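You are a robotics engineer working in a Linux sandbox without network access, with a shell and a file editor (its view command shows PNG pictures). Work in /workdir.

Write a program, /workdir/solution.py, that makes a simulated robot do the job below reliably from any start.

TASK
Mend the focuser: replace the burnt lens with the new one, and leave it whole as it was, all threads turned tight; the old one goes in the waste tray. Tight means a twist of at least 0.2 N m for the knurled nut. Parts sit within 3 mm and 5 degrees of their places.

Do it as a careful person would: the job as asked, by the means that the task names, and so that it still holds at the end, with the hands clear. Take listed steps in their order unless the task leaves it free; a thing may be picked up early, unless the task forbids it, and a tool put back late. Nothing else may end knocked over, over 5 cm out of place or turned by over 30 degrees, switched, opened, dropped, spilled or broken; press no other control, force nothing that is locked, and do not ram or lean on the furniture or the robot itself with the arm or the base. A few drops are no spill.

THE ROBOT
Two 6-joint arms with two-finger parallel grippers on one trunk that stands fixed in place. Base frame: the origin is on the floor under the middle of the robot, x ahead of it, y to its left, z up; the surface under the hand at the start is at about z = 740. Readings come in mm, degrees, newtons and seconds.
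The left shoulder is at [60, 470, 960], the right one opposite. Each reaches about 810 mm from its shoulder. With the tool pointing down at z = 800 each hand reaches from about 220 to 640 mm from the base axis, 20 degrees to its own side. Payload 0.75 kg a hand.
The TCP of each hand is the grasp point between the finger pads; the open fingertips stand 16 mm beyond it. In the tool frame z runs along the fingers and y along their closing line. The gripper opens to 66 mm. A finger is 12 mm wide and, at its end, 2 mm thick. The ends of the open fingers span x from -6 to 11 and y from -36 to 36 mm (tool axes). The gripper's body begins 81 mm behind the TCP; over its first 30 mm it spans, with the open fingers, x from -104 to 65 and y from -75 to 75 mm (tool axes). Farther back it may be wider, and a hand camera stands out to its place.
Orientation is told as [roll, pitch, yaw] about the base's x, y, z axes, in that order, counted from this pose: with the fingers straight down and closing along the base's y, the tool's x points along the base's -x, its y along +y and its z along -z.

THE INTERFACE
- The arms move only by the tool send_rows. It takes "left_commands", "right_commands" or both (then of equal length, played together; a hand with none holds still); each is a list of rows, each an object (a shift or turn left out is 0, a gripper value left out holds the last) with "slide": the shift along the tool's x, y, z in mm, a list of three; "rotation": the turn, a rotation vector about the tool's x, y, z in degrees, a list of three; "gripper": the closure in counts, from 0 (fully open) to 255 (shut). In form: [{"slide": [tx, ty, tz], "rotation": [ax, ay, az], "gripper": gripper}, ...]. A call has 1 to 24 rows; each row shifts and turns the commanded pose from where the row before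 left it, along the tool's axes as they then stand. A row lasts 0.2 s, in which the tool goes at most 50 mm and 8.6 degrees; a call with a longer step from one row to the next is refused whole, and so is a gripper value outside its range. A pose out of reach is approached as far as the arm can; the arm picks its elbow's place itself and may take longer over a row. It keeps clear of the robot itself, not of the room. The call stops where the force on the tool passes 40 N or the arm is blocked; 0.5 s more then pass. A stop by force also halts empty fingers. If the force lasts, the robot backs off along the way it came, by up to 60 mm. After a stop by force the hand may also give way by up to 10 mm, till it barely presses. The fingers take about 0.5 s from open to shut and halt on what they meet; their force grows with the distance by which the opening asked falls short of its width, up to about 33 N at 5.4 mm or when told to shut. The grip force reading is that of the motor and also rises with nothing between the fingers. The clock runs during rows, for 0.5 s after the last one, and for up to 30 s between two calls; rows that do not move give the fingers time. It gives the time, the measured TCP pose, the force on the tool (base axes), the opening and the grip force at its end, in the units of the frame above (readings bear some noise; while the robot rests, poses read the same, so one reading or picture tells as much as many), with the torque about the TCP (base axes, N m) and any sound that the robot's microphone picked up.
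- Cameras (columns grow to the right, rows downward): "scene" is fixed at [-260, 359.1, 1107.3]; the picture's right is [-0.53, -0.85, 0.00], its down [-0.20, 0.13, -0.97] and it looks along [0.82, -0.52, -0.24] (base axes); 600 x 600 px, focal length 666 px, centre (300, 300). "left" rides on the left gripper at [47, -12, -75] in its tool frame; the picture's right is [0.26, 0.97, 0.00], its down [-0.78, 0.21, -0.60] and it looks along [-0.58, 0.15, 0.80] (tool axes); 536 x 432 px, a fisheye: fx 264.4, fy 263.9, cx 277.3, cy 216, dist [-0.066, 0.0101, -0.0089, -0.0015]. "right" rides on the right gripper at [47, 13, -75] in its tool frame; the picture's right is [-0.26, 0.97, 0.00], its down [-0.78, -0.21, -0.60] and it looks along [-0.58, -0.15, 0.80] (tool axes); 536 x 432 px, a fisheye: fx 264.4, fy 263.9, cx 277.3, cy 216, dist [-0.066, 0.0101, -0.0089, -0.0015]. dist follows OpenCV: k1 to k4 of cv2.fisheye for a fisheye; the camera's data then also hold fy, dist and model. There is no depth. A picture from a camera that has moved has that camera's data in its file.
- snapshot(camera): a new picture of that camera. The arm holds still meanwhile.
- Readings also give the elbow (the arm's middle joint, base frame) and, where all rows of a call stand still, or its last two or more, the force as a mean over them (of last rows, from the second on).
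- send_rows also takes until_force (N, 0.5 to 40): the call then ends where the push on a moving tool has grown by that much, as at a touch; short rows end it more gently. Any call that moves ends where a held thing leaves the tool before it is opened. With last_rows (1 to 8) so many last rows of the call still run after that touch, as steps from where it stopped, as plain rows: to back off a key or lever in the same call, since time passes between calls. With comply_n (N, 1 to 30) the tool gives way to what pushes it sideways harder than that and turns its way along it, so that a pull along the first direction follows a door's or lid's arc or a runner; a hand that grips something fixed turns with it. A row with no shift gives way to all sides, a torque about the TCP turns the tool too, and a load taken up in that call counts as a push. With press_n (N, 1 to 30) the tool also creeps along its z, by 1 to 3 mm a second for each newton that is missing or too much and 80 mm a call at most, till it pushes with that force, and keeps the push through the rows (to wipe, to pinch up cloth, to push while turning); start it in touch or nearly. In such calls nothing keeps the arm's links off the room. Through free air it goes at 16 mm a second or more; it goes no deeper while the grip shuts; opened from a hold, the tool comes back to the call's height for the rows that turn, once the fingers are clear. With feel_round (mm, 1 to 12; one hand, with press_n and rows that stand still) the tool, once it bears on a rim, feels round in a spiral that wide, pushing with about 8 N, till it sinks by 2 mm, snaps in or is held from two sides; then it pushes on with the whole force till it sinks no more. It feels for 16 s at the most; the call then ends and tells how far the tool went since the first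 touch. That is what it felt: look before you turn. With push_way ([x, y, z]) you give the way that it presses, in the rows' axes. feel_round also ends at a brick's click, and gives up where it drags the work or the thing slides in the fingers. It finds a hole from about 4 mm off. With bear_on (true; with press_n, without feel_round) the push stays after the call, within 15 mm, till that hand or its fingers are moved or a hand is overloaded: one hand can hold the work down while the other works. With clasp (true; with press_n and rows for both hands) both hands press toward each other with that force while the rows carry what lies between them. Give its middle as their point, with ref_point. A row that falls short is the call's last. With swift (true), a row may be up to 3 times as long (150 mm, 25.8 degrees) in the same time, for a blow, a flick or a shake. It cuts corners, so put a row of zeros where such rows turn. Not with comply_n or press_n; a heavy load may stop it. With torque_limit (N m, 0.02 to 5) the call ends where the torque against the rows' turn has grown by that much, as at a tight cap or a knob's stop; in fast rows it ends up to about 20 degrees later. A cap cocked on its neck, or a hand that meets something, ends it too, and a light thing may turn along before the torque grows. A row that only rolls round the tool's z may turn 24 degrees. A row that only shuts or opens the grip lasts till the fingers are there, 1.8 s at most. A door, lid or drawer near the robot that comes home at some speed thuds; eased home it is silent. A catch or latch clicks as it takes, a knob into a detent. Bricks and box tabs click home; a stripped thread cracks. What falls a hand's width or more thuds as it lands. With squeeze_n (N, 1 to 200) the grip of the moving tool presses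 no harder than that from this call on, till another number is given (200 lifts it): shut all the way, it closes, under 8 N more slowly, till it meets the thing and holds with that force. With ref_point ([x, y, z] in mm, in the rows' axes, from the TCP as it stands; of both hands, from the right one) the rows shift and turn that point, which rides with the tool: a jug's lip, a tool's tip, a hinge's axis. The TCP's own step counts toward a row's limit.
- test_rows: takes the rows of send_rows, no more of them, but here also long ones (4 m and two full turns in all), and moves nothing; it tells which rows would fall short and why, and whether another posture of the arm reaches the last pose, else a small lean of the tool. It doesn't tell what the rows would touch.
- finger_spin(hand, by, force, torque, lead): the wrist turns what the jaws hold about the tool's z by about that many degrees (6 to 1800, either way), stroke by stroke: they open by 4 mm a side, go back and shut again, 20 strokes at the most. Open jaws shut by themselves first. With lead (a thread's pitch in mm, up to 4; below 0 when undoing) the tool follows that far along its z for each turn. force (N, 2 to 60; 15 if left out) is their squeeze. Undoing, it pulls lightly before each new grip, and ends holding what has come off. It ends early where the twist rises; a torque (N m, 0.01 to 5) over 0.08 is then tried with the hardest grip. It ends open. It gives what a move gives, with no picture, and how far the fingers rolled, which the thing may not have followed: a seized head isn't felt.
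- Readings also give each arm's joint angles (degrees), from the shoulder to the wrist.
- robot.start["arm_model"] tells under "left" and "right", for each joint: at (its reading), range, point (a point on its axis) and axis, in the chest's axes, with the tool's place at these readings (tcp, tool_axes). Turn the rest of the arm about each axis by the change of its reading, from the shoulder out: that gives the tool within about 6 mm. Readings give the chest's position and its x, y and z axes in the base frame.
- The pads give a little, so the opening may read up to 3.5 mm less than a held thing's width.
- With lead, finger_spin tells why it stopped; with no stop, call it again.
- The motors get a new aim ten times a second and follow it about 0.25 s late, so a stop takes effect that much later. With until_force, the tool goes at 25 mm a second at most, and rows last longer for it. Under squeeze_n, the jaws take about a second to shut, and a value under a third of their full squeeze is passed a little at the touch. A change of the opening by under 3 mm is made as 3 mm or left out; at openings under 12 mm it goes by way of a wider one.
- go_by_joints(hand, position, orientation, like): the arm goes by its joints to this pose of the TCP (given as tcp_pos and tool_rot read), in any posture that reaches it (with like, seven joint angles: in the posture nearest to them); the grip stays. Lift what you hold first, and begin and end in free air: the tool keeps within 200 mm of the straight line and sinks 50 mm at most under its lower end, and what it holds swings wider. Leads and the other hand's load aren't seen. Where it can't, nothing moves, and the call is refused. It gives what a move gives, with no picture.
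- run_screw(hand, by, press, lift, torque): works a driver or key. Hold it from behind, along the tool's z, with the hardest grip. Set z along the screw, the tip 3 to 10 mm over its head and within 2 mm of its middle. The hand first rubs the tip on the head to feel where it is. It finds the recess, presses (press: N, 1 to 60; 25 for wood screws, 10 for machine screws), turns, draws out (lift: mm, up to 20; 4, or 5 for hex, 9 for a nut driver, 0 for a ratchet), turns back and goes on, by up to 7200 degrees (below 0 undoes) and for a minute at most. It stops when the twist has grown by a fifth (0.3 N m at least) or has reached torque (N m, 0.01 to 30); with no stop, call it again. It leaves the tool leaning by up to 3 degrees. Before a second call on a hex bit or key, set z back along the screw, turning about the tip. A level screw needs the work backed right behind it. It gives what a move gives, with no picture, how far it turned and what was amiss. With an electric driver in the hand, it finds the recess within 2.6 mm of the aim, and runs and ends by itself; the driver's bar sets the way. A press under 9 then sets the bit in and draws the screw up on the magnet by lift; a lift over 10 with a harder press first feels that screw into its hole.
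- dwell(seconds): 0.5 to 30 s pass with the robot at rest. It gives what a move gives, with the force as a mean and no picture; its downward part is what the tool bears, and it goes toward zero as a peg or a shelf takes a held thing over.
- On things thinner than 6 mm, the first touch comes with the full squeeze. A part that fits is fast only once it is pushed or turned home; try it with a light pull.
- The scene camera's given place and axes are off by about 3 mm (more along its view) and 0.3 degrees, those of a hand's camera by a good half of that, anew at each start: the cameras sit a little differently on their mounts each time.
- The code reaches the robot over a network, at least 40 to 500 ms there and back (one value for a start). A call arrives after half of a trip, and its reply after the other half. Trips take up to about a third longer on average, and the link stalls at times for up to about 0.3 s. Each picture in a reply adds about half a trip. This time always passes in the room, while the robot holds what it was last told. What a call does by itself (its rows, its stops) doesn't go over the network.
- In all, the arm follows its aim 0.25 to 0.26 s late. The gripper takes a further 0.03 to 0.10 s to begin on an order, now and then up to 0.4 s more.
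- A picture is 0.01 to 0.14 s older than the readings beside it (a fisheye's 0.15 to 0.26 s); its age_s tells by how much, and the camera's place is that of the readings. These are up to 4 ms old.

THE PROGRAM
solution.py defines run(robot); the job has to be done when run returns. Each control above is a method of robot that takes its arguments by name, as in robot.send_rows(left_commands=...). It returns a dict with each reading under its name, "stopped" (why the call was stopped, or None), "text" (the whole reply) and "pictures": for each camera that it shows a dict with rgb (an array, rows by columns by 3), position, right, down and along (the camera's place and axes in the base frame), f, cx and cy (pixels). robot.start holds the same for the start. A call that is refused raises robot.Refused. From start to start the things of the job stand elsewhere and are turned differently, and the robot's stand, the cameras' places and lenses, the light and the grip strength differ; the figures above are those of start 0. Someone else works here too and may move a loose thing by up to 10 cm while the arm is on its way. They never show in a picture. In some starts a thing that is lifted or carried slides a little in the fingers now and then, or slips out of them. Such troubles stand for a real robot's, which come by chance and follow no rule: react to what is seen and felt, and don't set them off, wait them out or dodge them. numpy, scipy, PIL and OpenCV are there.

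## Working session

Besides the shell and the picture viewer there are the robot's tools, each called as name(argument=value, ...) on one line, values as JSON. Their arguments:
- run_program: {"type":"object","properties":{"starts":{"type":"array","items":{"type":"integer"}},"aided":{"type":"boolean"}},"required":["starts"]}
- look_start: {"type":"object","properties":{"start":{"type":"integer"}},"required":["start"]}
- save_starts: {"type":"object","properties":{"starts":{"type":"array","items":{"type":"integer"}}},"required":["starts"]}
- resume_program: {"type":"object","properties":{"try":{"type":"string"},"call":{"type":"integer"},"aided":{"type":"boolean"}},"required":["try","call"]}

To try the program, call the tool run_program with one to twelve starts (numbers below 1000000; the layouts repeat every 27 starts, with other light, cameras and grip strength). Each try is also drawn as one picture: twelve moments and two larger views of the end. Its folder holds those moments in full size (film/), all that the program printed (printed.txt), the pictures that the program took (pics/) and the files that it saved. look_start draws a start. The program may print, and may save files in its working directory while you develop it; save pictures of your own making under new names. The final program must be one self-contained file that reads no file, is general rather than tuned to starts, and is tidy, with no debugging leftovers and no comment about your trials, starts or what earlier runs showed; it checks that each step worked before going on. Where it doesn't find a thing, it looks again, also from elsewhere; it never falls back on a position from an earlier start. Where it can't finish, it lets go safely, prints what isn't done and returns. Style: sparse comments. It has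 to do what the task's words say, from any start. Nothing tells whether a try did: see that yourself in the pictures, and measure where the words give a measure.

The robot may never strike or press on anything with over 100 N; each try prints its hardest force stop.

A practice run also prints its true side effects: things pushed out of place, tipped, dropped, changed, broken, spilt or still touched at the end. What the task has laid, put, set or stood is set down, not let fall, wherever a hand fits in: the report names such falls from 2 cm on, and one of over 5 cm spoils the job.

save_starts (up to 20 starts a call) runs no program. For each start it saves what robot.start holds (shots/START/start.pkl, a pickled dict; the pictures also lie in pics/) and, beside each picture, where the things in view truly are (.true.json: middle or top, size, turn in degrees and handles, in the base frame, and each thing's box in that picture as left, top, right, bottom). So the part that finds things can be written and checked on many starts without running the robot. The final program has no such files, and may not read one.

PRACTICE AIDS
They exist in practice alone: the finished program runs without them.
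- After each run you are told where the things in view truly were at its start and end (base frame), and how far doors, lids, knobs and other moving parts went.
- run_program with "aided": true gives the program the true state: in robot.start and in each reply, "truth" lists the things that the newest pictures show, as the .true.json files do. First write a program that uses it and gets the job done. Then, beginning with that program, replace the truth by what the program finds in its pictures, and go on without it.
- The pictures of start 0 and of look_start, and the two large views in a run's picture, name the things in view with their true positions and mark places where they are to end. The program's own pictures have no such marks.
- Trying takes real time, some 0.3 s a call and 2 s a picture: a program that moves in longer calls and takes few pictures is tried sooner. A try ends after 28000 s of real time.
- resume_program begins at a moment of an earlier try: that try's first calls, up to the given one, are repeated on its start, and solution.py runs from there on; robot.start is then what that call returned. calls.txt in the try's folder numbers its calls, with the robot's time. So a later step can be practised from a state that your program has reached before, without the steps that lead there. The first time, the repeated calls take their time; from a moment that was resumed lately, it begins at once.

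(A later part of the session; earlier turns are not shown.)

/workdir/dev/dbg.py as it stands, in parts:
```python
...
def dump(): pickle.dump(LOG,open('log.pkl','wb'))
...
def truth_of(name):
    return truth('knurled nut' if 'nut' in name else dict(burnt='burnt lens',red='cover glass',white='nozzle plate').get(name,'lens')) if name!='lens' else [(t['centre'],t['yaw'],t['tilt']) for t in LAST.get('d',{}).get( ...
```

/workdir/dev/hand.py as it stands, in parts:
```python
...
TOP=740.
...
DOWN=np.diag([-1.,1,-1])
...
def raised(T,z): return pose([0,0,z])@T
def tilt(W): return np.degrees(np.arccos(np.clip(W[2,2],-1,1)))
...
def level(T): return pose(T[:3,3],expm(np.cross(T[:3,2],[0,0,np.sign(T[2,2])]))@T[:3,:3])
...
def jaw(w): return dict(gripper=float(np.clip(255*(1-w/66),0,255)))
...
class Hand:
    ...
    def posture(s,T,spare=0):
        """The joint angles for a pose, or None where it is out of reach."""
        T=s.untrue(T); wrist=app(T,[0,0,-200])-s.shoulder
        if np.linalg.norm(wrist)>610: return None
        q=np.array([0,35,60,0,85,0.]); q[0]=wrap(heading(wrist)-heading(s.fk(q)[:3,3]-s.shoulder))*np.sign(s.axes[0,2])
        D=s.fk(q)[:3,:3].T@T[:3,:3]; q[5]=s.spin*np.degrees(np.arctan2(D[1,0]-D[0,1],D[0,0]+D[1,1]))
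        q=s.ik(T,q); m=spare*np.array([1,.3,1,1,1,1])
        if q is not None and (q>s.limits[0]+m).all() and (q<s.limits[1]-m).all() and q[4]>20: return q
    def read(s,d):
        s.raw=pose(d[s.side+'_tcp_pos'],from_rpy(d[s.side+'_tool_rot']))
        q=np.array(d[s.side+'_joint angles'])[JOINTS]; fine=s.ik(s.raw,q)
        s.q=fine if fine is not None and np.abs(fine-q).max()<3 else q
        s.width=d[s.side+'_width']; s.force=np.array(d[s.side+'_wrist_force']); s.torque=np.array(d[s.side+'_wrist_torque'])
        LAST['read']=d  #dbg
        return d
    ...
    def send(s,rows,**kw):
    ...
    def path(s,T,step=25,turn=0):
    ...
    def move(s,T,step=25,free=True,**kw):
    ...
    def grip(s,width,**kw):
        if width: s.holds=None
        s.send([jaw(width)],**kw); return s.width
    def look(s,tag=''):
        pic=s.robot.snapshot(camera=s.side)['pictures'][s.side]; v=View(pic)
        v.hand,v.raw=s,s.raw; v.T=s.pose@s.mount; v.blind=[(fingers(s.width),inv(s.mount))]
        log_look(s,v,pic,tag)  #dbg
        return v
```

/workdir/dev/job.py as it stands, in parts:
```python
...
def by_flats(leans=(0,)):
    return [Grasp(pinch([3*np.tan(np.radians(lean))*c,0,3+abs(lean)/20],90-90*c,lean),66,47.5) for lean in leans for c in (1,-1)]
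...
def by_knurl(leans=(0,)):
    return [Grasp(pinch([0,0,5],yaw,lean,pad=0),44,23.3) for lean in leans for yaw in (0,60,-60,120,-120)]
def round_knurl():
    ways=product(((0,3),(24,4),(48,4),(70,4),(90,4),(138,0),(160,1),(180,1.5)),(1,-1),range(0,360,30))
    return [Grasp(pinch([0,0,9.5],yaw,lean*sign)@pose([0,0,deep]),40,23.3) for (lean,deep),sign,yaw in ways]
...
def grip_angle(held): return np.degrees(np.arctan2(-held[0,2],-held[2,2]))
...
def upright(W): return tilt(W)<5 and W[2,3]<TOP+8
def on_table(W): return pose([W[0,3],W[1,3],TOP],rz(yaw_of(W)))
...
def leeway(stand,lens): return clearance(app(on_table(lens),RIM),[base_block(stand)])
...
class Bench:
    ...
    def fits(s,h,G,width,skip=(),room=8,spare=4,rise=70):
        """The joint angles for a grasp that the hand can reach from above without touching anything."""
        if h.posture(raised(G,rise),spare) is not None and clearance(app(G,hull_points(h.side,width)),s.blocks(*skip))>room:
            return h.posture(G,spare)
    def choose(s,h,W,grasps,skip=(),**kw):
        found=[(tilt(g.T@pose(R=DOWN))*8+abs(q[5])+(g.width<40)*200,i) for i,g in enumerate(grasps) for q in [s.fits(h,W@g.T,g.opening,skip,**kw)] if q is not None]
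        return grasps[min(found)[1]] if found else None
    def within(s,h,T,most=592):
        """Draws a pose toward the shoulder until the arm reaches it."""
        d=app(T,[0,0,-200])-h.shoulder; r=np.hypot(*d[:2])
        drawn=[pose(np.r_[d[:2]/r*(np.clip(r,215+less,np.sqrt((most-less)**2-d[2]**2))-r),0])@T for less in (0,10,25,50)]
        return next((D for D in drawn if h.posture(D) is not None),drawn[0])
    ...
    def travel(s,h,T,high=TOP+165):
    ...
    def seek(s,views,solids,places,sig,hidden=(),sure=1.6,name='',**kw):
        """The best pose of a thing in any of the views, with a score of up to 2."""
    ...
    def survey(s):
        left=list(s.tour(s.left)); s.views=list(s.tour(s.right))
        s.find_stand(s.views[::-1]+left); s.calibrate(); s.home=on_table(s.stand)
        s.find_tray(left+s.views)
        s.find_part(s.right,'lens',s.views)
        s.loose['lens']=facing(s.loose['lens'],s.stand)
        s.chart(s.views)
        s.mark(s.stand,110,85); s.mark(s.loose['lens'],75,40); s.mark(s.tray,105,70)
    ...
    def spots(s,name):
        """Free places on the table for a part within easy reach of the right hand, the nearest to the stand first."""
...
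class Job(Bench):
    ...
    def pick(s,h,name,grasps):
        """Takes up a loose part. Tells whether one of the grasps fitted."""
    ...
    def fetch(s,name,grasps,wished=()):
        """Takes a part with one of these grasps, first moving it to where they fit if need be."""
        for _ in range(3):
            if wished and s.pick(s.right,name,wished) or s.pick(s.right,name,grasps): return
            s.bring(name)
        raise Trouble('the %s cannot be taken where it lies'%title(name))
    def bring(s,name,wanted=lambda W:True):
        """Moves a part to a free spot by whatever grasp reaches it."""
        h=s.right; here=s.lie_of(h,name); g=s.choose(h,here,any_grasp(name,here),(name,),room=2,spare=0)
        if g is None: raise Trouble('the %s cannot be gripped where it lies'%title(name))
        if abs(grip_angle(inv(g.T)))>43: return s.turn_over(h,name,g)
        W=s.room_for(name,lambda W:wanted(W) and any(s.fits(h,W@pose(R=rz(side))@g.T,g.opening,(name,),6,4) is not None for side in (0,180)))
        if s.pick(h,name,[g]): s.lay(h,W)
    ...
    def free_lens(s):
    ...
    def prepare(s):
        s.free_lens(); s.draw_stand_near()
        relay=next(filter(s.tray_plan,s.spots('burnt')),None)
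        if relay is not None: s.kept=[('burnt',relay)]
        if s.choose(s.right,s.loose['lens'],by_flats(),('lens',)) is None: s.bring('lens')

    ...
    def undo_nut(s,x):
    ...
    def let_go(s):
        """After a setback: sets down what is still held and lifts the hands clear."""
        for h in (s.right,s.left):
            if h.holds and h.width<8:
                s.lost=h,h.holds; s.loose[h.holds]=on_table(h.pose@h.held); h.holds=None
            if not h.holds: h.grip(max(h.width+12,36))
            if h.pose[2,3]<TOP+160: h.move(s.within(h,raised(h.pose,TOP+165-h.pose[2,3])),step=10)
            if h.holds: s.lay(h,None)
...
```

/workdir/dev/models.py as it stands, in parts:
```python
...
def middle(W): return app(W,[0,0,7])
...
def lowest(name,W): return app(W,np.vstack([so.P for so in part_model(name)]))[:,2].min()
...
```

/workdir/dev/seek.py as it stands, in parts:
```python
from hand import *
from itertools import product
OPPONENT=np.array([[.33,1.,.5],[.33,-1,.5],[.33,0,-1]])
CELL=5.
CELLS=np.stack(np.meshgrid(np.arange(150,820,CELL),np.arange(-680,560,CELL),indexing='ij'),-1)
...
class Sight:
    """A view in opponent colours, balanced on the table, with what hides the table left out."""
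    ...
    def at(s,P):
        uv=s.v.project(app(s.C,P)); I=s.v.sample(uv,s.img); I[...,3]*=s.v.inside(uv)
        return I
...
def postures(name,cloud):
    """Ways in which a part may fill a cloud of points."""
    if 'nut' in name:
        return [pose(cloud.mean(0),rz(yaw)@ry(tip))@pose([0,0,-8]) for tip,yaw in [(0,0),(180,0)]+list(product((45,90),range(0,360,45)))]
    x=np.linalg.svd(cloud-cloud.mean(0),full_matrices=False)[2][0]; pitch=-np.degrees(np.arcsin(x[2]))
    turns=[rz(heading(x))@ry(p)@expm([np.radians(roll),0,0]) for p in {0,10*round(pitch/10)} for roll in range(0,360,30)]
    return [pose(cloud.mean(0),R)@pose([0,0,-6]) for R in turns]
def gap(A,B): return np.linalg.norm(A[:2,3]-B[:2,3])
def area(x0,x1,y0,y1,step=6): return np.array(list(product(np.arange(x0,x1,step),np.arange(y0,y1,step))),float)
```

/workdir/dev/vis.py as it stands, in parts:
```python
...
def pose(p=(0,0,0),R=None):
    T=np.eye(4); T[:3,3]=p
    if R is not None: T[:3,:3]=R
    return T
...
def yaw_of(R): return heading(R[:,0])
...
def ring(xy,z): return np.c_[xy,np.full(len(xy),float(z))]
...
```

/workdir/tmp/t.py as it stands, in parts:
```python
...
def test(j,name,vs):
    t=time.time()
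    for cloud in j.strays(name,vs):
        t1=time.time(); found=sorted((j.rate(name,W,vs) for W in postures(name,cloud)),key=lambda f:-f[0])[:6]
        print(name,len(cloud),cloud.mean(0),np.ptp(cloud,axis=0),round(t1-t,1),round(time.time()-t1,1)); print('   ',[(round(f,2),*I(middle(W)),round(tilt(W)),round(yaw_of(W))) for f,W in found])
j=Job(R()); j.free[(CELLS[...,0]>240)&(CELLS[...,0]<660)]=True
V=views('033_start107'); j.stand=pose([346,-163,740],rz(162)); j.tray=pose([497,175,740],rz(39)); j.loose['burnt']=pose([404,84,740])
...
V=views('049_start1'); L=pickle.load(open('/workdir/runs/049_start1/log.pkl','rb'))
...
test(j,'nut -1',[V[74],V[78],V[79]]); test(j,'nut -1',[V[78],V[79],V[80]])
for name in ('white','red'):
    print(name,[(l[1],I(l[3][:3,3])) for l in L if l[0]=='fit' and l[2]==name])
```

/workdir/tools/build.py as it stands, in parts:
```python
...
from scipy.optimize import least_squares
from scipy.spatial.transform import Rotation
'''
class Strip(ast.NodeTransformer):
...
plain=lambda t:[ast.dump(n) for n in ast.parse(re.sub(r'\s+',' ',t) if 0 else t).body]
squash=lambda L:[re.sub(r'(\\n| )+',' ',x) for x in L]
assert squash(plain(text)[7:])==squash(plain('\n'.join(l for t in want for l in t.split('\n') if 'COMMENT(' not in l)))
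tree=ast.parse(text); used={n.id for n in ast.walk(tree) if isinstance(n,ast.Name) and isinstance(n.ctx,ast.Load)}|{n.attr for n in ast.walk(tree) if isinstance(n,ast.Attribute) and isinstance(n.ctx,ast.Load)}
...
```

```bash
cd /workdir; python3 - <<'E'
t=open('dev/seek.py').read(); a=t.index("    x=np.linalg.svd(cloud"); b=t.index("def gap(A,B)")
t=t[:a]+'''    tree=cKDTree(cloud); rng=np.random.default_rng(0); rims=ring(np.vstack([OUT*.5,OUT*[.92,.85],OUT*[1.13,1.33]]),0)
    X=np.c_[rng.choice(cloud,3000),rng.uniform(0,180,3000),rng.normal(0,25,(3000,2))*rng.integers(0,2,(3000,1))]
    turned=lambda X:Rotation.from_euler('ZYX',X[:,3:],degrees=True).as_matrix()
    for spread in (8,6,4,3,2,0):
        inside=tree.query(np.einsum('nij,pj->npi',turned(X),rims)+X[:,None,:3],distance_upper_bound=4.7)[0]<5
        X=X[np.argsort(inside@np.repeat([-.5,-1,.7],len(OUT)))[:60]]
        if spread: X=np.vstack([X,np.repeat(X,25,axis=0)+rng.normal(0,spread,(1500,6))*[1,1,1,1,1.5,2]])
    best=[pose(x[:3],R) for x,R in zip(X[::12],turned(X[::12]))]; best+=[level(W) for W in best[:2]]
    return [W@side@pose([0,0,-6]) for W in best for side in (np.eye(4),FLIP)]
'''+t[b:]
t=t.replace("from itertools import product\n","from itertools import product\nfrom scipy.spatial import cKDTree\n")
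open('dev/seek.py','w').write(t)
t=open('tools/build.py').read().replace("from scipy.spatial.transform import Rotation\n'''","from scipy.spatial import cKDTree\nfrom scipy.spatial.transform import Rotation\n'''").replace("plain(text)[7:]","plain(text)[8:]"); open('tools/build.py','w').write(t)
t=open('tmp/t.py').read().replace("[(round(f,2),*I(middle(W)),round(tilt(W)),round(yaw_of(W))) for f,W in found]","' | '.join('%.2f %d,%d,%d t%d y%d'%(f,*middle(W),tilt(W),yaw_of(W)) for f,W in found)")
t=t[:t.index("for name in ('white','red')")]+'''
j.stack=['blue','green']; j.loose={'white':pose([315,-196,740],rz(40)),'red':pose([587,-406,740])}
import itertools
def seeing(p,lo,hi):
    return [v for n,v in V.items() if lo<=n<=hi and Sight(v).at(np.array([[p]],float))[0,0,3]>.9 and np.linalg.norm(v.T[:3,3]-p)<380]
for name,p,lo,hi in (('white',[315,-196,750],50,73),('red',[587,-406,750],53,66)):
    vs=seeing(p,lo,hi); print(name,[v.n for v in vs]); test(j,name,[vs[0],vs[len(vs)//2],vs[-1]])
'''
open('tmp/t.py','w').write(t)
E
python3 tmp/t.py
```

```text
burnt 1065 [401.05  64.63 767.24] [70. 90. 72.] 0.3 2.2
    0.73 405,67,749 t179 y120 | 0.63 405,67,749 t179 y120 | 0.63 405,67,749 t179 y120 | 0.53 407,69,747 t0 y120 | 0.52 408,70,747 t0 y121 | 0.46 405,66,751 t18 y121
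burnt 1209 [400.55  58.91 770.67] [80. 95. 84.] 0.3 2.4
    0.73 403,66,749 t179 y120 | 0.73 405,67,749 t179 y120 | 0.73 405,67,749 t179 y120 | 0.63 407,69,747 t0 y120 | 0.63 407,69,747 t0 y120 | 0.43 406,68,745 t11 y119
burnt 23 [381.52  32.83 837.  ] [25. 25. 24.] 2.7 1.7
    0.26 359,58,819 t20 y116 | 0.23 357,66,821 t146 y117 | 0.18 344,57,822 t163 y138 | 0.08 353,63,825 t28 y133 | 0.08 351,64,823 t178 y130 | 0.08 351,61,825 t176 y131
nut -1 45 [ 508.89 -210.78  751.27] [20. 20. 12.] 0.3 2.1
    1.04 509,-210,747 t0 y45 | 1.04 509,-210,747 t0 y0 | 1.04 509,-210,747 t0 y0 | 1.04 509,-209,747 t0 y-45 | 1.01 509,-210,747 t0 y92 | 0.87 510,-209,745 t14 y-92
nut -1 66 [ 509.24 -211.21  754.55] [20. 20. 24.] 0.3 2.1
    1.05 509,-210,747 t0 y0 | 1.05 509,-210,747 t0 y90 | 1.05 509,-209,747 t0 y-92 | 1.03 509,-210,747 t0 y-44 | 0.68 510,-210,747 t29 y138 | 0.66 509,-210,749 t29 y-179
white [53, 73]
white 1751 [ 442.43 -217.96  855.79] [125. 120.  54.] 0.5 2.1
    0.34 417,-222,877 t18 y95 | 0.31 453,-229,876 t38 y30 | 0.29 412,-213,882 t3 y99 | 0.29 410,-224,870 t12 y96 | 0.23 436,-214,872 t171 y-165 | 0.23 440,-209,873 t2 y-171
white 674 [ 314.65 -197.51  761.96] [110.  50.  78.] 2.6 2.1
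    1.01 315,-196,747 t0 y167 | 1.01 315,-196,747 t0 y167 | 1.01 315,-196,747 t0 y167 | 1.01 315,-196,747 t0 y167 | 1.01 315,-196,747 t0 y167 | 1.01 315,-196,747 t0 y167
red [54, 55, 57, 58, 59, 60, 61, 63, 64, 65, 66]
red 413 [ 584.08 -407.8   753.58] [80. 95. 24.] 0.2 2.0
    1.00 586,-405,747 t0 y127 | 1.00 586,-405,747 t0 y127 | 1.00 586,-405,747 t0 y127 | 1.00 586,-405,747 t0 y127 | 1.00 586,-405,747 t0 y127 | 1.00 586,-405,747 t0 y127
```

```bash
cd /workdir; cat > tmp/exp.py <<'E'
import os,time,traceback,job,hand
from job import *
START=int(os.getcwd().rsplit('start',1)[1]) if 'runs' in os.getcwd() else -1
def tr(name): return ' '.join('%d,%d,%d y%d t%d'%(*c,y,t) for c,y,t in truth_of(name))
def clock(): return round(LAST['d']['clock'])
class Cap(BaseException): pass
def capped(j,limit):
    review=j.review
    def again():
        review()
        if clock()>limit and leeway(j.stand,j.loose['lens'])<4: raise Cap
    j.review=again
def wedge(robot,waits,limit=900,whole=False):
    j=Job(robot); j.waits=list(waits); capped(j,limit)
    if whole: return run_with(robot,j)
    j.survey(); print('survey',rel()); j.free_lens(); print('free',rel(),clock())
def run_with(robot,j):
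    job.Job=lambda r:j; job.run(robot)
def reclaim(j,name,label):
    h=j.right; j.loose[name]=on_table(h.pose@h.held); h.grip(h.width+14); h.send([{}]*3); h.move(j.within(h,raised(h.pose,max(5,TOP+200-h.pose[2,3])))); t=clock()
    h.look(); h.send([{}]); print(label,'fell',tr(name),end=' -> ')
    for k in range(2):
        try: j.let_go(); j.reclaim(h,name); break
        except Trouble as e: print('TROUBLE',e,end='; ')
    h.send([{}]); print('now',tr(name),'thinks',I(middle(j.loose[name])),round(tilt(j.loose[name])),clock()-t,'s')
    if not upright(j.loose[name]): raise Cap
def spill(j,name,lean,high=4):
    h=j.right; nut='nut' in name
    grasps=[g for g in round_knurl() if abs(grip_angle(inv(g.T))-48)<1] if nut else by_flats((42,))
    if not j.pick(h,name,grasps): j.bring(name,lambda W:j.choose(h,W,grasps,(name,)) is not None); assert j.pick(h,name,grasps)
    for W in j.spots(name):
        for side in (0,180):
            G=pose(R=W[:3,:3]@rz(side)@DOWN@ry(lean)); P=G@h.held; G=pose(W[:3,3]-np.r_[middle(P)[:2],lowest(name,P)-high])@G
            if j.fits(h,G,60,(name,),7,3,45) is not None:
                j.travel(h,raised(G,40),TOP+210); h.move(G,step=8); return reclaim(j,name,'spill %d'%lean)
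def over(j,name,x,y,z=135,turn=0):
    h=j.right; j.fetch(name,by_knurl() if 'nut' in name else by_flats())
    for side in (0,180):
        G=j.stand@pose([x,y,z],rz(turn+side))@inv(h.held)
        if h.posture(G,5) is not None: j.travel(h,G); return reclaim(j,name,'over %d,%d'%(x,y))
def lens_drops(robot,cases):
    j=Job(robot); j.survey(); j.prepare(); j.kept=[]
    for c in cases: (spill if len(c)<3 else over)(j,'lens',*c)
def nut_drops(robot,cases):
    j=Job(robot); j.survey(); j.prepare(); j.kept=[]; j.undo_nut(1)
    for c in cases: (spill if len(c)<3 else over)(j,'nut 1',*c)
def shaky(robot,p=.06,most=5):
    rng=np.random.default_rng(START); send=Hand.send; count=[0]
    def slip(s,rows,**kw):
        if s.holds and count[0]<most and s.pose[2,3]>TOP+60 and len(rows)>3 and rng.random()<p:
            count[0]+=1; k=rng.integers(1,len(rows)); rows=[dict(r) for r in rows[:k]]+[dict(r) for r in (rows[k:]+[{}]*4)[:4]]
            rows[k].update(jaw(s.width+8)); name=s.holds; s.holds=None; send(s,rows[:24]); s.holds=name; print('let slip',name,'at',I(app(inv(J.stand),s.pose[:3,3])),clock()); rows=[jaw(0)]
        return send(s,rows,**kw)
    Hand.send=slip; J=Job(robot); rec=J.reclaim
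    def told(h,name):
        h.look(); h.send([{}]); print('  fell',tr(name)); rec(h,name); print('  reclaimed',clock())
    J.reclaim=told; run_with(robot,J)
def dispatch(robot,plan):
    t0=time.time()
    try: plan[START](robot)
    except Cap: print('CAP')
    except Trouble as e: print('TROUBLE',e)
    except Exception: print(traceback.format_exc()[-700:])
    finally: dump(); print('wall',time.strftime('%H:%M',time.gmtime(t0)),round(time.time()-t0))
E
cat > solution.py <<'E'
import sys;sys.path[:0]=['/workdir/dev','/workdir/tmp']
from exp import *
V1=[30,-150,30,-150,30,-300,30,30,30]; V2=[30,150,300,300,30,30]
plan={n:(lambda r:wedge(r,V1,750)) for n in (0,5,15,16,21,25)}
plan.update({n:(lambda r:wedge(r,V2,750)) for n in (27,42)})
plan[23]=lambda r:lens_drops(r,[(70,),(0,75,135),(70,),(0,0,135),(60,10,135,40),(0,45,135)])
plan[22]=lambda r:nut_drops(r,[(42,),(42,60),(70,20),(0,45,135),(22,8,135),(46,0,118),(0,65,135)])
plan[4]=plan[26]=lambda r:shaky(r,.12)
def run(robot): dispatch(robot,plan)
E
python3 -c "import solution"
```

```text
(no output)
```

run_program(starts=[0,5,15,16,21,25,27,42,23,22,4,26], aided=true)

```text
start 0: the program ran to its end; ended at 457 s after 195 calls; force stops 1, the hardest at 40 N; side effects: none; picture: runs/050_start0/film.png
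truly, at the start (base frame, mm): service stand middle [530.0, -252.0, 805.0], turned -89.0 degrees; collimator middle [528.0, -254.0, 774.0], turned -89.0 degrees; spacer block middle [529.0, -253.0, 793.0], turned -89.0 degrees; lens middle [492.0, -330.0, 752.0], turned -43.0 degrees; cover glass middle [531.0, -250.0, 828.0], turned -89.0 degrees; nozzle plate middle [532.0, -248.0, 852.0], turned -89.0 degrees; knurled nut middle [531.0, -202.0, 851.0], turned -89.0 degrees; knurled nut middle [533.0, -293.0, 859.0], turned -89.0 degrees; burnt lens middle [530.0, -251.0, 812.0], turned -89.0 degrees; waste tray top [397.0, 6.0, 744.0], turned 107.0 degrees; waste tray middle [397.0, 6.0, 755.0], turned 107.0 degrees; cylinder barrel middle [245.0, 290.0, 765.0], turned -81.0 degrees
truly, at the end (base frame, mm): service stand middle [652.0, -191.0, 805.0], turned -94.0 degrees; collimator middle [651.0, -193.0, 774.0], turned -94.0 degrees; spacer block middle [652.0, -192.0, 793.0], turned -94.0 degrees; lens middle [608.0, -265.0, 752.0], turned -48.0 degrees; cover glass middle [653.0, -189.0, 828.0], turned -94.0 degrees; nozzle plate middle [654.0, -187.0, 852.0], turned -94.0 degrees; knurled nut middle [658.0, -141.0, 851.0], turned -94.0 degrees; knurled nut middle [652.0, -233.0, 859.0], turned -94.0 degrees; burnt lens middle [653.0, -190.0, 812.0], turned -94.0 degrees; waste tray top [397.0, 6.0, 744.0], turned 107.0 degrees; cylinder barrel middle [245.0, 290.0, 765.0], turned -81.0 degrees; waste tray middle [397.0, 6.0, 755.0], turned 107.0 degrees; leaflet middle [785.0, 37.0, 873.0], turned -79.0 degrees
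survey [S 527,-256 y-89 t5 L 72,-37 z4 y46 t10]
8 [-74  38] 5.6 [S 634,-264 y-93 t5 L 73,-37 z4 y47 t10] 142.5
7 [-76  32] 5.2 [S 600,-252 y-93 t5 L 73,-36 z4 y46 t10] 355.7
6 [-80  38] 3.3 [S 649,-195 y-94 t5 L 72,-37 z4 y46 t10] 418.1
TROUBLE the stand is lost from sight
wall 23:31 1847

start 5: the program ran to its end; ended at 779 s after 318 calls; force stops 0; side effects: none; picture: runs/050_start5/film.png
truly, at the start (base frame, mm): service stand middle [545.0, -122.0, 801.0], turned -77.0 degrees; collimator middle [544.0, -123.0, 770.0], turned -77.0 degrees; spacer block middle [545.0, -123.0, 789.0], turned -77.0 degrees; lens middle [519.0, -185.0, 756.0], turned -114.0 degrees; cover glass middle [546.0, -121.0, 824.0], turned -77.0 degrees; nozzle plate middle [547.0, -120.0, 848.0], turned -77.0 degrees; knurled nut middle [536.0, -76.0, 850.0], turned -77.0 degrees; knurled nut middle [558.0, -165.0, 852.0], turned -77.0 degrees; burnt lens middle [545.0, -122.0, 808.0], turned -77.0 degrees; waste tray top [560.0, 330.0, 744.0], turned -90.0 degrees; cylinder barrel middle [295.0, 390.0, 765.0], turned -81.0 degrees; waste tray middle [560.0, 330.0, 755.0], turned -90.0 degrees
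truly, at the end (base frame, mm): service stand middle [448.0, -152.0, 800.0], turned -78.0 degrees; collimator middle [447.0, -153.0, 769.0], turned -78.0 degrees; spacer block middle [448.0, -152.0, 788.0], turned -78.0 degrees; lens middle [428.0, -245.0, 755.0], turned -98.0 degrees; cover glass middle [448.0, -151.0, 823.0], turned -78.0 degrees; nozzle plate middle [448.0, -151.0, 846.0], turned -78.0 degrees; knurled nut middle [439.0, -106.0, 848.0], turned -78.0 degrees; knurled nut middle [458.0, -196.0, 851.0], turned -78.0 degrees; burnt lens middle [448.0, -152.0, 807.0], turned -78.0 degrees; waste tray top [560.0, 330.0, 744.0], turned -90.0 degrees; cylinder barrel middle [295.0, 390.0, 765.0], turned -81.0 degrees; waste tray middle [560.0, 330.0, 755.0], turned -90.0 degrees
survey [S 542,-124 y-77 t3 L 54,-37 z8 y-37 t8]
8 [-68  22] 3.2 [S 433,-164 y-76 t3 L 56,-37 z8 y-35 t8] 165.7
7 [-76  24] 2.1 [S 414,-176 y-77 t2 L 66,-36 z7 y-27 t7] 386.9
6 [-80  26] 2.0 [S 442,-178 y-77 t2 L 72,-36 z7 y-26 t7] 473.7
5 [-83  36] 1.7 [S 428,-176 y-79 t2 L 82,-37 z7 y-21 t7] 692.1
CAP
wall 23:31 4256

start 15: the program ran to its end; ended at 962 s after 279 calls; force stops 0; side effects: none; picture: runs/050_start15/film.png
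truly, at the start (base frame, mm): service stand middle [496.0, -287.0, 797.0], turned -86.0 degrees; collimator middle [497.0, -287.0, 766.0], turned -86.0 degrees; spacer block middle [496.0, -287.0, 785.0], turned -86.0 degrees; lens middle [566.0, -350.0, 751.0], turned -75.0 degrees; cover glass middle [496.0, -287.0, 820.0], turned -86.0 degrees; nozzle plate middle [496.0, -287.0, 844.0], turned -86.0 degrees; knurled nut middle [492.0, -241.0, 847.0], turned -86.0 degrees; knurled nut middle [499.0, -333.0, 847.0], turned -86.0 degrees; burnt lens middle [496.0, -287.0, 804.0], turned -86.0 degrees; waste tray top [569.0, 13.0, 744.0], turned -95.0 degrees; cylinder barrel middle [345.0, 240.0, 765.0], turned -81.0 degrees; waste tray middle [569.0, 13.0, 755.0], turned -95.0 degrees
truly, at the end (base frame, mm): service stand middle [524.0, -306.0, 803.0], turned -81.0 degrees; collimator middle [526.0, -307.0, 772.0], turned -81.0 degrees; spacer block middle [525.0, -306.0, 791.0], turned -81.0 degrees; lens middle [603.0, -371.0, 748.0], turned -89.0 degrees; cover glass middle [522.0, -306.0, 826.0], turned -81.0 degrees; nozzle plate middle [520.0, -306.0, 849.0], turned -81.0 degrees; knurled nut middle [513.0, -260.0, 851.0], turned -81.0 degrees; knurled nut middle [526.0, -351.0, 854.0], turned -81.0 degrees; burnt lens middle [523.0, -306.0, 810.0], turned -82.0 degrees; waste tray top [569.0, 13.0, 744.0], turned -95.0 degrees; cylinder barrel middle [345.0, 240.0, 765.0], turned -81.0 degrees; leaflet middle [842.0, -161.0, 873.0], turned -71.0 degrees; waste tray middle [569.0, 13.0, 755.0], turned -95.0 degrees
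survey [S 496,-287 y-86 t0 L 68,65 z3 y11 t6]
8 [-75 -65] 1.7 [S 480,-290 y-85 t2 L 73,66 z5 y-9 t6] 106.1
7 [-75 -65] 1.8 [S 502,-292 y-84 t2 L 73,65 z5 y-9 t6] 303.1
6 [-74 -65] 1.7 [S 491,-291 y-84 t2 L 74,64 z6 y-9 t6] 369.1
5 [-75 -64] 4.3 [S 526,-295 y-83 t5 L 74,65 z0 y-10 t0] 561.8
4 [-75 -64] 4.2 [S 480,-301 y-82 t5 L 75,64 z0 y-10 t0] 617.5
CAP
wall 23:31 3951

start 16: the program ran to its end; ended at 1037 s after 291 calls; force stops 0; side effects: none; picture: runs/050_start16/film.png
truly, at the start (base frame, mm): service stand middle [427.0, -105.0, 797.0], turned -12.0 degrees; collimator middle [427.0, -105.0, 766.0], turned -12.0 degrees; spacer block middle [427.0, -105.0, 785.0], turned -12.0 degrees; lens middle [522.0, -95.0, 749.0], turned -58.0 degrees; cover glass middle [427.0, -105.0, 820.0], turned -12.0 degrees; nozzle plate middle [427.0, -105.0, 843.0], turned -12.0 degrees; knurled nut middle [382.0, -96.0, 847.0], turned -12.0 degrees; knurled nut middle [472.0, -114.0, 847.0], turned -12.0 degrees; burnt lens middle [427.0, -105.0, 804.0], turned -12.0 degrees; waste tray top [521.0, 115.0, 744.0], turned 125.0 degrees; waste tray middle [521.0, 115.0, 755.0], turned 125.0 degrees; cylinder barrel middle [245.0, 390.0, 765.0], turned -81.0 degrees
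truly, at the end (base frame, mm): service stand middle [400.0, -106.0, 797.0], turned -11.0 degrees; collimator middle [400.0, -106.0, 766.0], turned -11.0 degrees; spacer block middle [400.0, -106.0, 785.0], turned -11.0 degrees; lens middle [495.0, -94.0, 749.0], turned -60.0 degrees; cover glass middle [400.0, -106.0, 820.0], turned -11.0 degrees; nozzle plate middle [400.0, -106.0, 843.0], turned -11.0 degrees; knurled nut middle [355.0, -98.0, 847.0], turned -10.0 degrees; knurled nut middle [445.0, -115.0, 847.0], turned -10.0 degrees; burnt lens middle [400.0, -106.0, 804.0], turned -11.0 degrees; waste tray top [521.0, 115.0, 744.0], turned 125.0 degrees; cylinder barrel middle [245.0, 390.0, 765.0], turned -81.0 degrees; waste tray middle [521.0, 115.0, 755.0], turned 125.0 degrees; leaflet middle [794.0, -49.0, 873.0], turned -88.0 degrees
survey [S 427,-105 y-12 t0 L 91,30 z1 y-46 t3]
8 [91 30] 0.3 [S 397,-147 y-12 t0 L 91,30 z1 y-49 t3] 125.9
7 [92 30] 0.4 [S 404,-122 y-12 t0 L 90,33 z3 y-49 t5] 323.5
6 [91 30] 0.4 [S 380,-139 y-12 t0 L 91,30 z1 y-49 t3] 397.5
5 [92 30] 0.5 [S 387,-124 y-11 t0 L 91,31 z1 y-49 t3] 601.7
4 [92 30] 0.3 [S 391,-140 y-12 t0 L 92,31 z1 y-49 t3] 680.6
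CAP
wall 23:31 4442

start 21: the program ran to its end; ended at 1023 s after 316 calls; force stops 0; side effects: none; picture: runs/050_start21/film.png
truly, at the start (base frame, mm): service stand middle [535.0, -231.0, 800.0], turned -74.0 degrees; collimator middle [533.0, -231.0, 769.0], turned -74.0 degrees; spacer block middle [534.0, -231.0, 788.0], turned -74.0 degrees; lens middle [495.0, -298.0, 754.0], turned -104.0 degrees; cover glass middle [536.0, -230.0, 823.0], turned -74.0 degrees; nozzle plate middle [538.0, -230.0, 846.0], turned -74.0 degrees; knurled nut middle [525.0, -186.0, 850.0], turned -74.0 degrees; knurled nut middle [551.0, -274.0, 850.0], turned -74.0 degrees; burnt lens middle [535.0, -230.0, 807.0], turned -74.0 degrees; waste tray top [505.0, -17.0, 744.0], turned 167.0 degrees; waste tray middle [505.0, -17.0, 755.0], turned 167.0 degrees; cylinder barrel middle [295.0, 240.0, 765.0], turned -81.0 degrees; leaflet middle [770.0, -58.0, 873.0], turned -93.0 degrees
truly, at the end (base frame, mm): service stand middle [454.0, -258.0, 805.0], turned -79.0 degrees; collimator middle [454.0, -262.0, 774.0], turned -78.0 degrees; spacer block middle [454.0, -260.0, 793.0], turned -78.0 degrees; lens middle [450.0, -371.0, 748.0], turned -79.0 degrees; cover glass middle [453.0, -256.0, 828.0], turned -78.0 degrees; nozzle plate middle [452.0, -254.0, 851.0], turned -78.0 degrees; knurled nut middle [443.0, -208.0, 850.0], turned -78.0 degrees; knurled nut middle [462.0, -298.0, 860.0], turned -78.0 degrees; burnt lens middle [454.0, -258.0, 812.0], turned -78.0 degrees; waste tray top [505.0, -17.0, 744.0], turned 167.0 degrees; cylinder barrel middle [295.0, 240.0, 765.0], turned -81.0 degrees; waste tray middle [505.0,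 -17.0, 755.0], turned 167.0 degrees; leaflet middle [770.0, -58.0, 873.0], turned -93.0 degrees
survey [S 531,-232 y-74 t3 L 53,-53 z6 y-30 t6]
8 [-64  54] 3.1 [S 471,-252 y-74 t3 L 59,-55 z6 y-28 t6] 126.2
7 [-73  64] 2.3 [S 446,-262 y-74 t2 L 72,-64 z6 y-36 t6] 333.3
6 [-75  65] 2.0 [S 472,-246 y-75 t2 L 74,-67 z6 y-37 t6] 401.2
5 [-87  66] 1.9 [S 450,-259 y-77 t2 L 86,-66 z6 y-34 t6] 602.4
4 [-95  62] 1.3 [S 484,-246 y-75 t2 L 94,-64 z6 y-29 t7] 670.7
CAP
wall 23:31 5829

start 25: the program ran to its end; ended at 1089 s after 367 calls; force stops 0; side effects: none; picture: runs/050_start25/film.png
truly, at the start (base frame, mm): service stand middle [408.0, -119.0, 799.0], turned -63.0 degrees; collimator middle [409.0, -118.0, 768.0], turned -63.0 degrees; spacer block middle [408.0, -119.0, 787.0], turned -63.0 degrees; lens middle [470.0, -163.0, 753.0], turned -74.0 degrees; cover glass middle [407.0, -119.0, 822.0], turned -63.0 degrees; nozzle plate middle [406.0, -120.0, 846.0], turned -63.0 degrees; knurled nut middle [385.0, -79.0, 849.0], turned -63.0 degrees; knurled nut middle [427.0, -161.0, 849.0], turned -63.0 degrees; burnt lens middle [407.0, -119.0, 806.0], turned -63.0 degrees; waste tray top [458.0, 160.0, 744.0], turned -59.0 degrees; waste tray middle [458.0, 160.0, 755.0], turned -59.0 degrees; cylinder barrel middle [245.0, 390.0, 765.0], turned -81.0 degrees
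truly, at the end (base frame, mm): service stand middle [396.0, -136.0, 797.0], turned -58.0 degrees; collimator middle [396.0, -136.0, 766.0], turned -58.0 degrees; spacer block middle [396.0, -136.0, 785.0], turned -58.0 degrees; lens middle [537.0, -212.0, 748.0], turned -135.0 degrees; cover glass middle [396.0, -135.0, 820.0], turned -58.0 degrees; nozzle plate middle [396.0, -135.0, 843.0], turned -58.0 degrees; knurled nut middle [371.0, -97.0, 847.0], turned -57.0 degrees; knurled nut middle [420.0, -175.0, 847.0], turned -57.0 degrees; burnt lens middle [396.0, -136.0, 804.0], turned -58.0 degrees; waste tray top [458.0, 160.0, 744.0], turned -59.0 degrees; cylinder barrel middle [245.0, 390.0, 765.0], turned -81.0 degrees; leaflet middle [795.0, -28.0, 873.0], turned -87.0 degrees; waste tray middle [458.0, 160.0, 755.0], turned -59.0 degrees
survey [S 410,-117 y-63 t3 L 67,33 z5 y-11 t6]
8 [-77 -40] 0.9 [S 386,-132 y-61 t2 L 75,38 z5 y-5 t6] 124.9
7 [-92 -41] 1.0 [S 401,-116 y-58 t2 L 91,39 z5 y-7 t6] 322.4
6 [-97 -41] 0.8 [S 398,-137 y-57 t2 L 96,40 z5 y-8 t6] 398.1
5 [-110  -58] 1.4 [S 412,-127 y-58 t0 L 109,59 z6 y-90 t16] 599.2
4 [-143  -87] 2.2 [S 387,-137 y-58 t0 L 143,87 z0 y-77 t0] 640.3
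3 [-146  -62] 2.0 [S 408,-123 y-58 t0 L 144,62 z0 y-77 t0] 996.6
2 [-144  -68] 2.1 [S 404,-128 y-58 t0 L 142,68 z0 y-77 t0] 1026.7
1 [-142  -74] 2.2 [S 400,-132 y-58 t0 L 140,74 z0 y-77 t0] 1058.0
0 [-137  -79] 3.5 [S 396,-137 y-58 t0 L 138,80 z0 y-77 t0] 1088.8
TROUBLE the new lens is wedged in the base of the stand and does not come free
wall 23:31 5041

start 27: the program ran to its end; ended at 431 s after 172 calls; force stops 0; side effects: none; picture: runs/050_start27/film.png
truly, at the start (base frame, mm): service stand middle [530.0, -252.0, 805.0], turned -89.0 degrees; collimator middle [528.0, -254.0, 774.0], turned -89.0 degrees; spacer block middle [529.0, -253.0, 793.0], turned -89.0 degrees; lens middle [492.0, -330.0, 752.0], turned -43.0 degrees; cover glass middle [531.0, -250.0, 828.0], turned -89.0 degrees; nozzle plate middle [532.0, -248.0, 852.0], turned -89.0 degrees; knurled nut middle [532.0, -202.0, 851.0], turned -89.0 degrees; knurled nut middle [533.0, -293.0, 859.0], turned -89.0 degrees; burnt lens middle [530.0, -251.0, 812.0], turned -89.0 degrees; waste tray top [397.0, 6.0, 744.0], turned 107.0 degrees; waste tray middle [397.0, 6.0, 755.0], turned 107.0 degrees; cylinder barrel middle [245.0, 290.0, 765.0], turned -81.0 degrees
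truly, at the end (base frame, mm): service stand middle [633.0, -181.0, 805.0], turned -96.0 degrees; collimator middle [631.0, -183.0, 774.0], turned -96.0 degrees; spacer block middle [632.0, -182.0, 793.0], turned -96.0 degrees; lens middle [585.0, -254.0, 752.0], turned -50.0 degrees; cover glass middle [634.0, -179.0, 828.0], turned -96.0 degrees; nozzle plate middle [635.0, -177.0, 852.0], turned -96.0 degrees; knurled nut middle [640.0, -132.0, 851.0], turned -96.0 degrees; knurled nut middle [630.0, -223.0, 859.0], turned -96.0 degrees; burnt lens middle [633.0, -180.0, 812.0], turned -96.0 degrees; waste tray top [397.0, 6.0, 744.0], turned 107.0 degrees; cylinder barrel middle [245.0, 290.0, 765.0], turned -81.0 degrees; waste tray middle [397.0, 6.0, 755.0], turned 107.0 degrees; leaflet middle [776.0, 34.0, 873.0], turned -81.0 degrees
survey [S 527,-256 y-89 t5 L 72,-37 z4 y46 t10]
5 [-76  34] 5.4 [S 620,-253 y-92 t5 L 72,-37 z4 y47 t10] 102.1
4 [-76  34] 2.3 [S 630,-185 y-96 t5 L 72,-38 z4 y46 t10] 307.0
TROUBLE the stand is lost from sight
wall 23:31 1503

start 42: the program ran to its end; ended at 604 s after 268 calls; force stops 0; side effects: none; picture: runs/050_start42/film.png
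truly, at the start (base frame, mm): service stand middle [496.0, -287.0, 797.0], turned -86.0 degrees; collimator middle [497.0, -287.0, 766.0], turned -86.0 degrees; spacer block middle [496.0, -287.0, 785.0], turned -86.0 degrees; lens middle [566.0, -350.0, 751.0], turned -75.0 degrees; cover glass middle [496.0, -287.0, 820.0], turned -86.0 degrees; nozzle plate middle [496.0, -287.0, 844.0], turned -86.0 degrees; knurled nut middle [492.0, -241.0, 847.0], turned -86.0 degrees; knurled nut middle [499.0, -333.0, 847.0], turned -86.0 degrees; burnt lens middle [496.0, -287.0, 804.0], turned -86.0 degrees; waste tray top [569.0, 13.0, 744.0], turned -95.0 degrees; cylinder barrel middle [345.0, 240.0, 765.0], turned -81.0 degrees; waste tray middle [569.0, 13.0, 755.0], turned -95.0 degrees
truly, at the end (base frame, mm): service stand middle [337.0, -304.0, 803.0], turned -82.0 degrees; collimator middle [340.0, -304.0, 772.0], turned -82.0 degrees; spacer block middle [338.0, -304.0, 791.0], turned -82.0 degrees; lens middle [415.0, -370.0, 748.0], turned -93.0 degrees; cover glass middle [336.0, -303.0, 826.0], turned -82.0 degrees; nozzle plate middle [334.0, -302.0, 849.0], turned -82.0 degrees; knurled nut middle [328.0, -257.0, 851.0], turned -82.0 degrees; knurled nut middle [340.0, -348.0, 854.0], turned -82.0 degrees; burnt lens middle [337.0, -303.0, 810.0], turned -82.0 degrees; waste tray top [569.0, 13.0, 744.0], turned -95.0 degrees; cylinder barrel middle [345.0, 240.0, 765.0], turned -81.0 degrees; leaflet middle [842.0, -161.0, 873.0], turned -71.0 degrees; waste tray middle [569.0, 13.0, 755.0], turned -95.0 degrees
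survey [S 496,-287 y-86 t0 L 68,65 z3 y11 t6]
5 [-75 -65] 1.7 [S 477,-292 y-85 t2 L 74,63 z6 y-9 t6] 112.3
4 [-75 -65] 1.7 [S 493,-289 y-85 t2 L 74,63 z6 y-9 t6] 310.3
3 [-75 -64] 4.3 [S 478,-286 y-85 t5 L 74,63 z5 y-9 t7] 414.9
2 [-75 -64] 3.9 [S 431,-291 y-84 t4 L 75,63 z0 y-10 t0] 496.6
1 [-75 -64] 4.4 [S 386,-298 y-83 t4 L 75,62 z0 y-10 t0] 558.5
0 [-76 -66] 1.1 [S 340,-306 y-82 t4 L 73,65 z0 y-11 t0] 603.5
TROUBLE the new lens is wedged in the base of the stand and does not come free
wall 23:31 2106

start 23: the program ran to its end; ended at 369 s after 200 calls; force stops 0; side effects: none; picture: runs/050_start23/film.png
truly, at the start (base frame, mm): service stand middle [463.0, -232.0, 797.0], turned -74.0 degrees; collimator middle [463.0, -232.0, 766.0], turned -74.0 degrees; spacer block middle [463.0, -232.0, 785.0], turned -74.0 degrees; lens middle [584.0, -411.0, 748.0], turned -86.0 degrees; cover glass middle [463.0, -232.0, 820.0], turned -74.0 degrees; nozzle plate middle [463.0, -232.0, 843.0], turned -74.0 degrees; knurled nut middle [451.0, -188.0, 847.0], turned -74.0 degrees; knurled nut middle [476.0, -277.0, 847.0], turned -74.0 degrees; burnt lens middle [463.0, -232.0, 804.0], turned -74.0 degrees; waste tray top [510.0, 180.0, 744.0], turned -90.0 degrees; waste tray middle [510.0, 180.0, 755.0], turned -90.0 degrees; cylinder barrel middle [245.0, 240.0, 765.0], turned -81.0 degrees
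truly, at the end (base frame, mm): service stand middle [463.0, -232.0, 797.0], turned -74.0 degrees; collimator middle [463.0, -232.0, 766.0], turned -74.0 degrees; spacer block middle [463.0, -232.0, 785.0], turned -74.0 degrees; lens middle [396.0, -247.0, 757.0], turned 106.0 degrees; cover glass middle [463.0, -232.0, 820.0], turned -74.0 degrees; nozzle plate middle [463.0, -232.0, 843.0], turned -74.0 degrees; knurled nut middle [451.0, -188.0, 847.0], turned -74.0 degrees; knurled nut middle [476.0, -277.0, 847.0], turned -74.0 degrees; burnt lens middle [463.0, -232.0, 804.0], turned -74.0 degrees; waste tray top [510.0, 180.0, 744.0], turned -90.0 degrees; cylinder barrel middle [245.0, 240.0, 765.0], turned -81.0 degrees; leaflet middle [802.0, -53.0, 873.0], turned -77.0 degrees; waste tray middle [510.0, 180.0, 755.0], turned -90.0 degrees
spill 70 fell 343,-220,748 y-76 t180 -> now 347,-281,748 y97 t0 thinks [ 347 -278  747] 0 98 s
over 0,75 fell 396,-247,757 y106 t25 -> TROUBLE the new lens cannot be found; TROUBLE the new lens cannot be found; now 396,-247,757 y106 t25 thinks [ 391 -249  747] 0 134 s
lambda>
    plan[23]=lambda r:lens_drops(r,[(70,),(0,75,135),(70,),(0,0,135),(60,10,135,40),(0,45,135)])
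                      ~~~~~~~~~~^^^^^^^^^^^^^^^^^^^^^^^^^^^^^^^^^^^^^^^^^^^^^^^^^^^^^^^^^^^^^^^^
  File "/workdir/tmp/exp.py", line 43, in lens_drops
    for c in cases: (spill if len(c)<3 else over)(j,'lens',*c)
                    ~~~~~~~~~~~~~~~~~~~~~~~~~~~~~^^^^^^^^^^^^^
  File "/workdir/tmp/exp.py", line 30, in spill
    if not j.pick(h,name,grasps): j.bring(name,lambda W:j.choose(h,W,grasps,(name,)) is not None); assert j.pick(h,name,grasps)
                                                                                                          ~~~~~~^^^^^^^^^^^^^^^
AssertionError

wall 23:31 396

start 22: the program ran to its end; ended at 238 s after 171 calls; force stops 0; side effects: lh nut0 is still touched; picture: runs/050_start22/film.png
truly, at the start (base frame, mm): service stand middle [450.0, -100.0, 797.0], turned -90.0 degrees; collimator middle [450.0, -99.0, 766.0], turned -90.0 degrees; spacer block middle [450.0, -99.0, 785.0], turned -90.0 degrees; lens middle [512.0, -298.0, 748.0], turned -62.0 degrees; cover glass middle [450.0, -99.0, 820.0], turned -90.0 degrees; nozzle plate middle [450.0, -99.0, 843.0], turned -90.0 degrees; knurled nut middle [450.0, -54.0, 847.0], turned -90.0 degrees; knurled nut middle [450.0, -146.0, 847.0], turned -90.0 degrees; burnt lens middle [450.0, -99.0, 804.0], turned -90.0 degrees; waste tray top [510.0, 280.0, 744.0], turned -90.0 degrees; cylinder barrel middle [245.0, 340.0, 765.0], turned -81.0 degrees; waste tray middle [510.0, 280.0, 755.0], turned -90.0 degrees
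truly, at the end (base frame, mm): service stand middle [437.0, -118.0, 797.0], turned -89.0 degrees; collimator middle [437.0, -117.0, 766.0], turned -89.0 degrees; spacer block middle [437.0, -117.0, 785.0], turned -89.0 degrees; lens middle [512.0, -298.0, 748.0], turned -62.0 degrees; cover glass middle [437.0, -117.0, 820.0], turned -89.0 degrees; nozzle plate middle [437.0, -118.0, 843.0], turned -89.0 degrees; knurled nut middle [311.0, -121.0, 983.0], turned 152.0 degrees; knurled nut middle [438.0, -164.0, 847.0], turned -89.0 degrees; burnt lens middle [437.0, -117.0, 804.0], turned -89.0 degrees; waste tray top [510.0, 280.0, 744.0], turned -90.0 degrees; cylinder barrel middle [245.0, 340.0, 765.0], turned -81.0 degrees; waste tray middle [510.0, 280.0, 755.0], turned -90.0 degrees
TROUBLE a place is out of reach
wall 23:31 307

start 4: the program ran to its end; ended at 1085 s after 794 calls; force stops 0; side effects: none; picture: runs/050_start4/film.png
truly, at the start (base frame, mm): service stand middle [468.0, -157.0, 797.0], turned -120.0 degrees; collimator middle [468.0, -157.0, 766.0], turned -120.0 degrees; spacer block middle [468.0, -157.0, 785.0], turned -120.0 degrees; lens middle [438.0, -326.0, 748.0], turned -88.0 degrees; cover glass middle [468.0, -157.0, 820.0], turned -120.0 degrees; nozzle plate middle [468.0, -157.0, 843.0], turned -120.0 degrees; knurled nut middle [491.0, -117.0, 847.0], turned -120.0 degrees; knurled nut middle [445.0, -197.0, 847.0], turned -120.0 degrees; burnt lens middle [468.0, -157.0, 804.0], turned -120.0 degrees; waste tray top [510.0, 180.0, 744.0], turned -90.0 degrees; cylinder barrel middle [245.0, 240.0, 765.0], turned -81.0 degrees; waste tray middle [510.0, 180.0, 755.0], turned -90.0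 degrees
truly, at the end (base frame, mm): service stand middle [466.0, -157.0, 797.0], turned -120.0 degrees; collimator middle [467.0, -157.0, 766.0], turned -120.0 degrees; spacer block middle [466.0, -157.0, 785.0], turned -120.0 degrees; lens middle [467.0, -157.0, 804.0], turned -121.0 degrees; cover glass middle [467.0, -157.0, 820.0], turned -120.0 degrees; nozzle plate middle [467.0, -157.0, 843.0], turned -120.0 degrees; knurled nut middle [490.0, -117.0, 847.0], turned 4.0 degrees; knurled nut middle [443.0, -197.0, 847.0], turned -112.0 degrees; burnt lens middle [508.0, 189.0, 752.0], turned -85.0 degrees; waste tray top [510.0, 180.0, 744.0], turned -90.0 degrees; waste tray middle [510.0, 180.0, 755.0], turned -90.0 degrees
let slip nut 1 at [  0 -72 172] 315
Setback: the knurled nut slipped out of the fingers
  fell 520,-170,760 y-165 t0 508,-302,747 y103 t0
Setback: the knurled nut could not be set down
  fell 275,-51,747 y-109 t0 508,-302,747 y103 t0
  reclaimed 397
The focuser is mended.
wall 23:31 1347

start 26: the program ran to its end; ended at 456 s after 252 calls; force stops 0; side effects: none; picture: runs/050_start26/film.png
truly, at the start (base frame, mm): service stand middle [373.0, -84.0, 797.0], turned -15.0 degrees; collimator middle [373.0, -84.0, 766.0], turned -15.0 degrees; spacer block middle [373.0, -84.0, 785.0], turned -15.0 degrees; lens middle [499.0, -144.0, 748.0], turned -56.0 degrees; cover glass middle [373.0, -84.0, 820.0], turned -15.0 degrees; nozzle plate middle [373.0, -84.0, 843.0], turned -15.0 degrees; knurled nut middle [329.0, -72.0, 847.0], turned -15.0 degrees; knurled nut middle [418.0, -96.0, 847.0], turned -15.0 degrees; burnt lens middle [373.0, -84.0, 804.0], turned -15.0 degrees; waste tray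 top [492.0, 181.0, 744.0], turned 40.0 degrees; waste tray middle [492.0, 181.0, 755.0], turned 40.0 degrees; cylinder barrel middle [245.0, 390.0, 765.0], turned -81.0 degrees; leaflet middle [754.0, 158.0, 873.0], turned -89.0 degrees
truly, at the end (base frame, mm): service stand middle [344.0, -161.0, 797.0], turned -14.0 degrees; collimator middle [344.0, -161.0, 766.0], turned -14.0 degrees; spacer block middle [344.0, -161.0, 785.0], turned -14.0 degrees; lens middle [499.0, -144.0, 748.0], turned -56.0 degrees; cover glass middle [344.0, -161.0, 820.0], turned -14.0 degrees; nozzle plate middle [344.0, -161.0, 843.0], turned -14.0 degrees; knurled nut middle [299.0, -150.0, 847.0], turned -14.0 degrees; knurled nut middle [343.0, -286.0, 747.0], turned -161.0 degrees; burnt lens middle [344.0, -161.0, 804.0], turned -14.0 degrees; waste tray top [492.0, 181.0, 744.0], turned 40.0 degrees; cylinder barrel middle [245.0, 390.0, 765.0], turned -81.0 degrees; waste tray middle [492.0, 181.0, 755.0], turned 40.0 degrees
let slip nut -1 at [-29 120  32] 230
Setback: the knurled nut slipped out of the fingers
  fell 299,-150,847 y-14 t0 343,-286,747 y-161 t0
Setback: the knurled nut cannot be found
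  fell 299,-150,847 y-14 t0 343,-286,747 y-161 t0
Setback: the knurled nut cannot be found
  fell 299,-150,847 y-14 t0 343,-286,747 y-161 t0
Setback: the knurled nut cannot be found
  fell 299,-150,847 y-14 t0 343,-286,747 y-161 t0
Setback: the knurled nut cannot be found
Not done: the burnt lens is not taken out; the burnt lens is not in the waste tray; the new lens is not on the posts; the nuts are not both tight; the stand is not back in its place
wall 23:31 595
```

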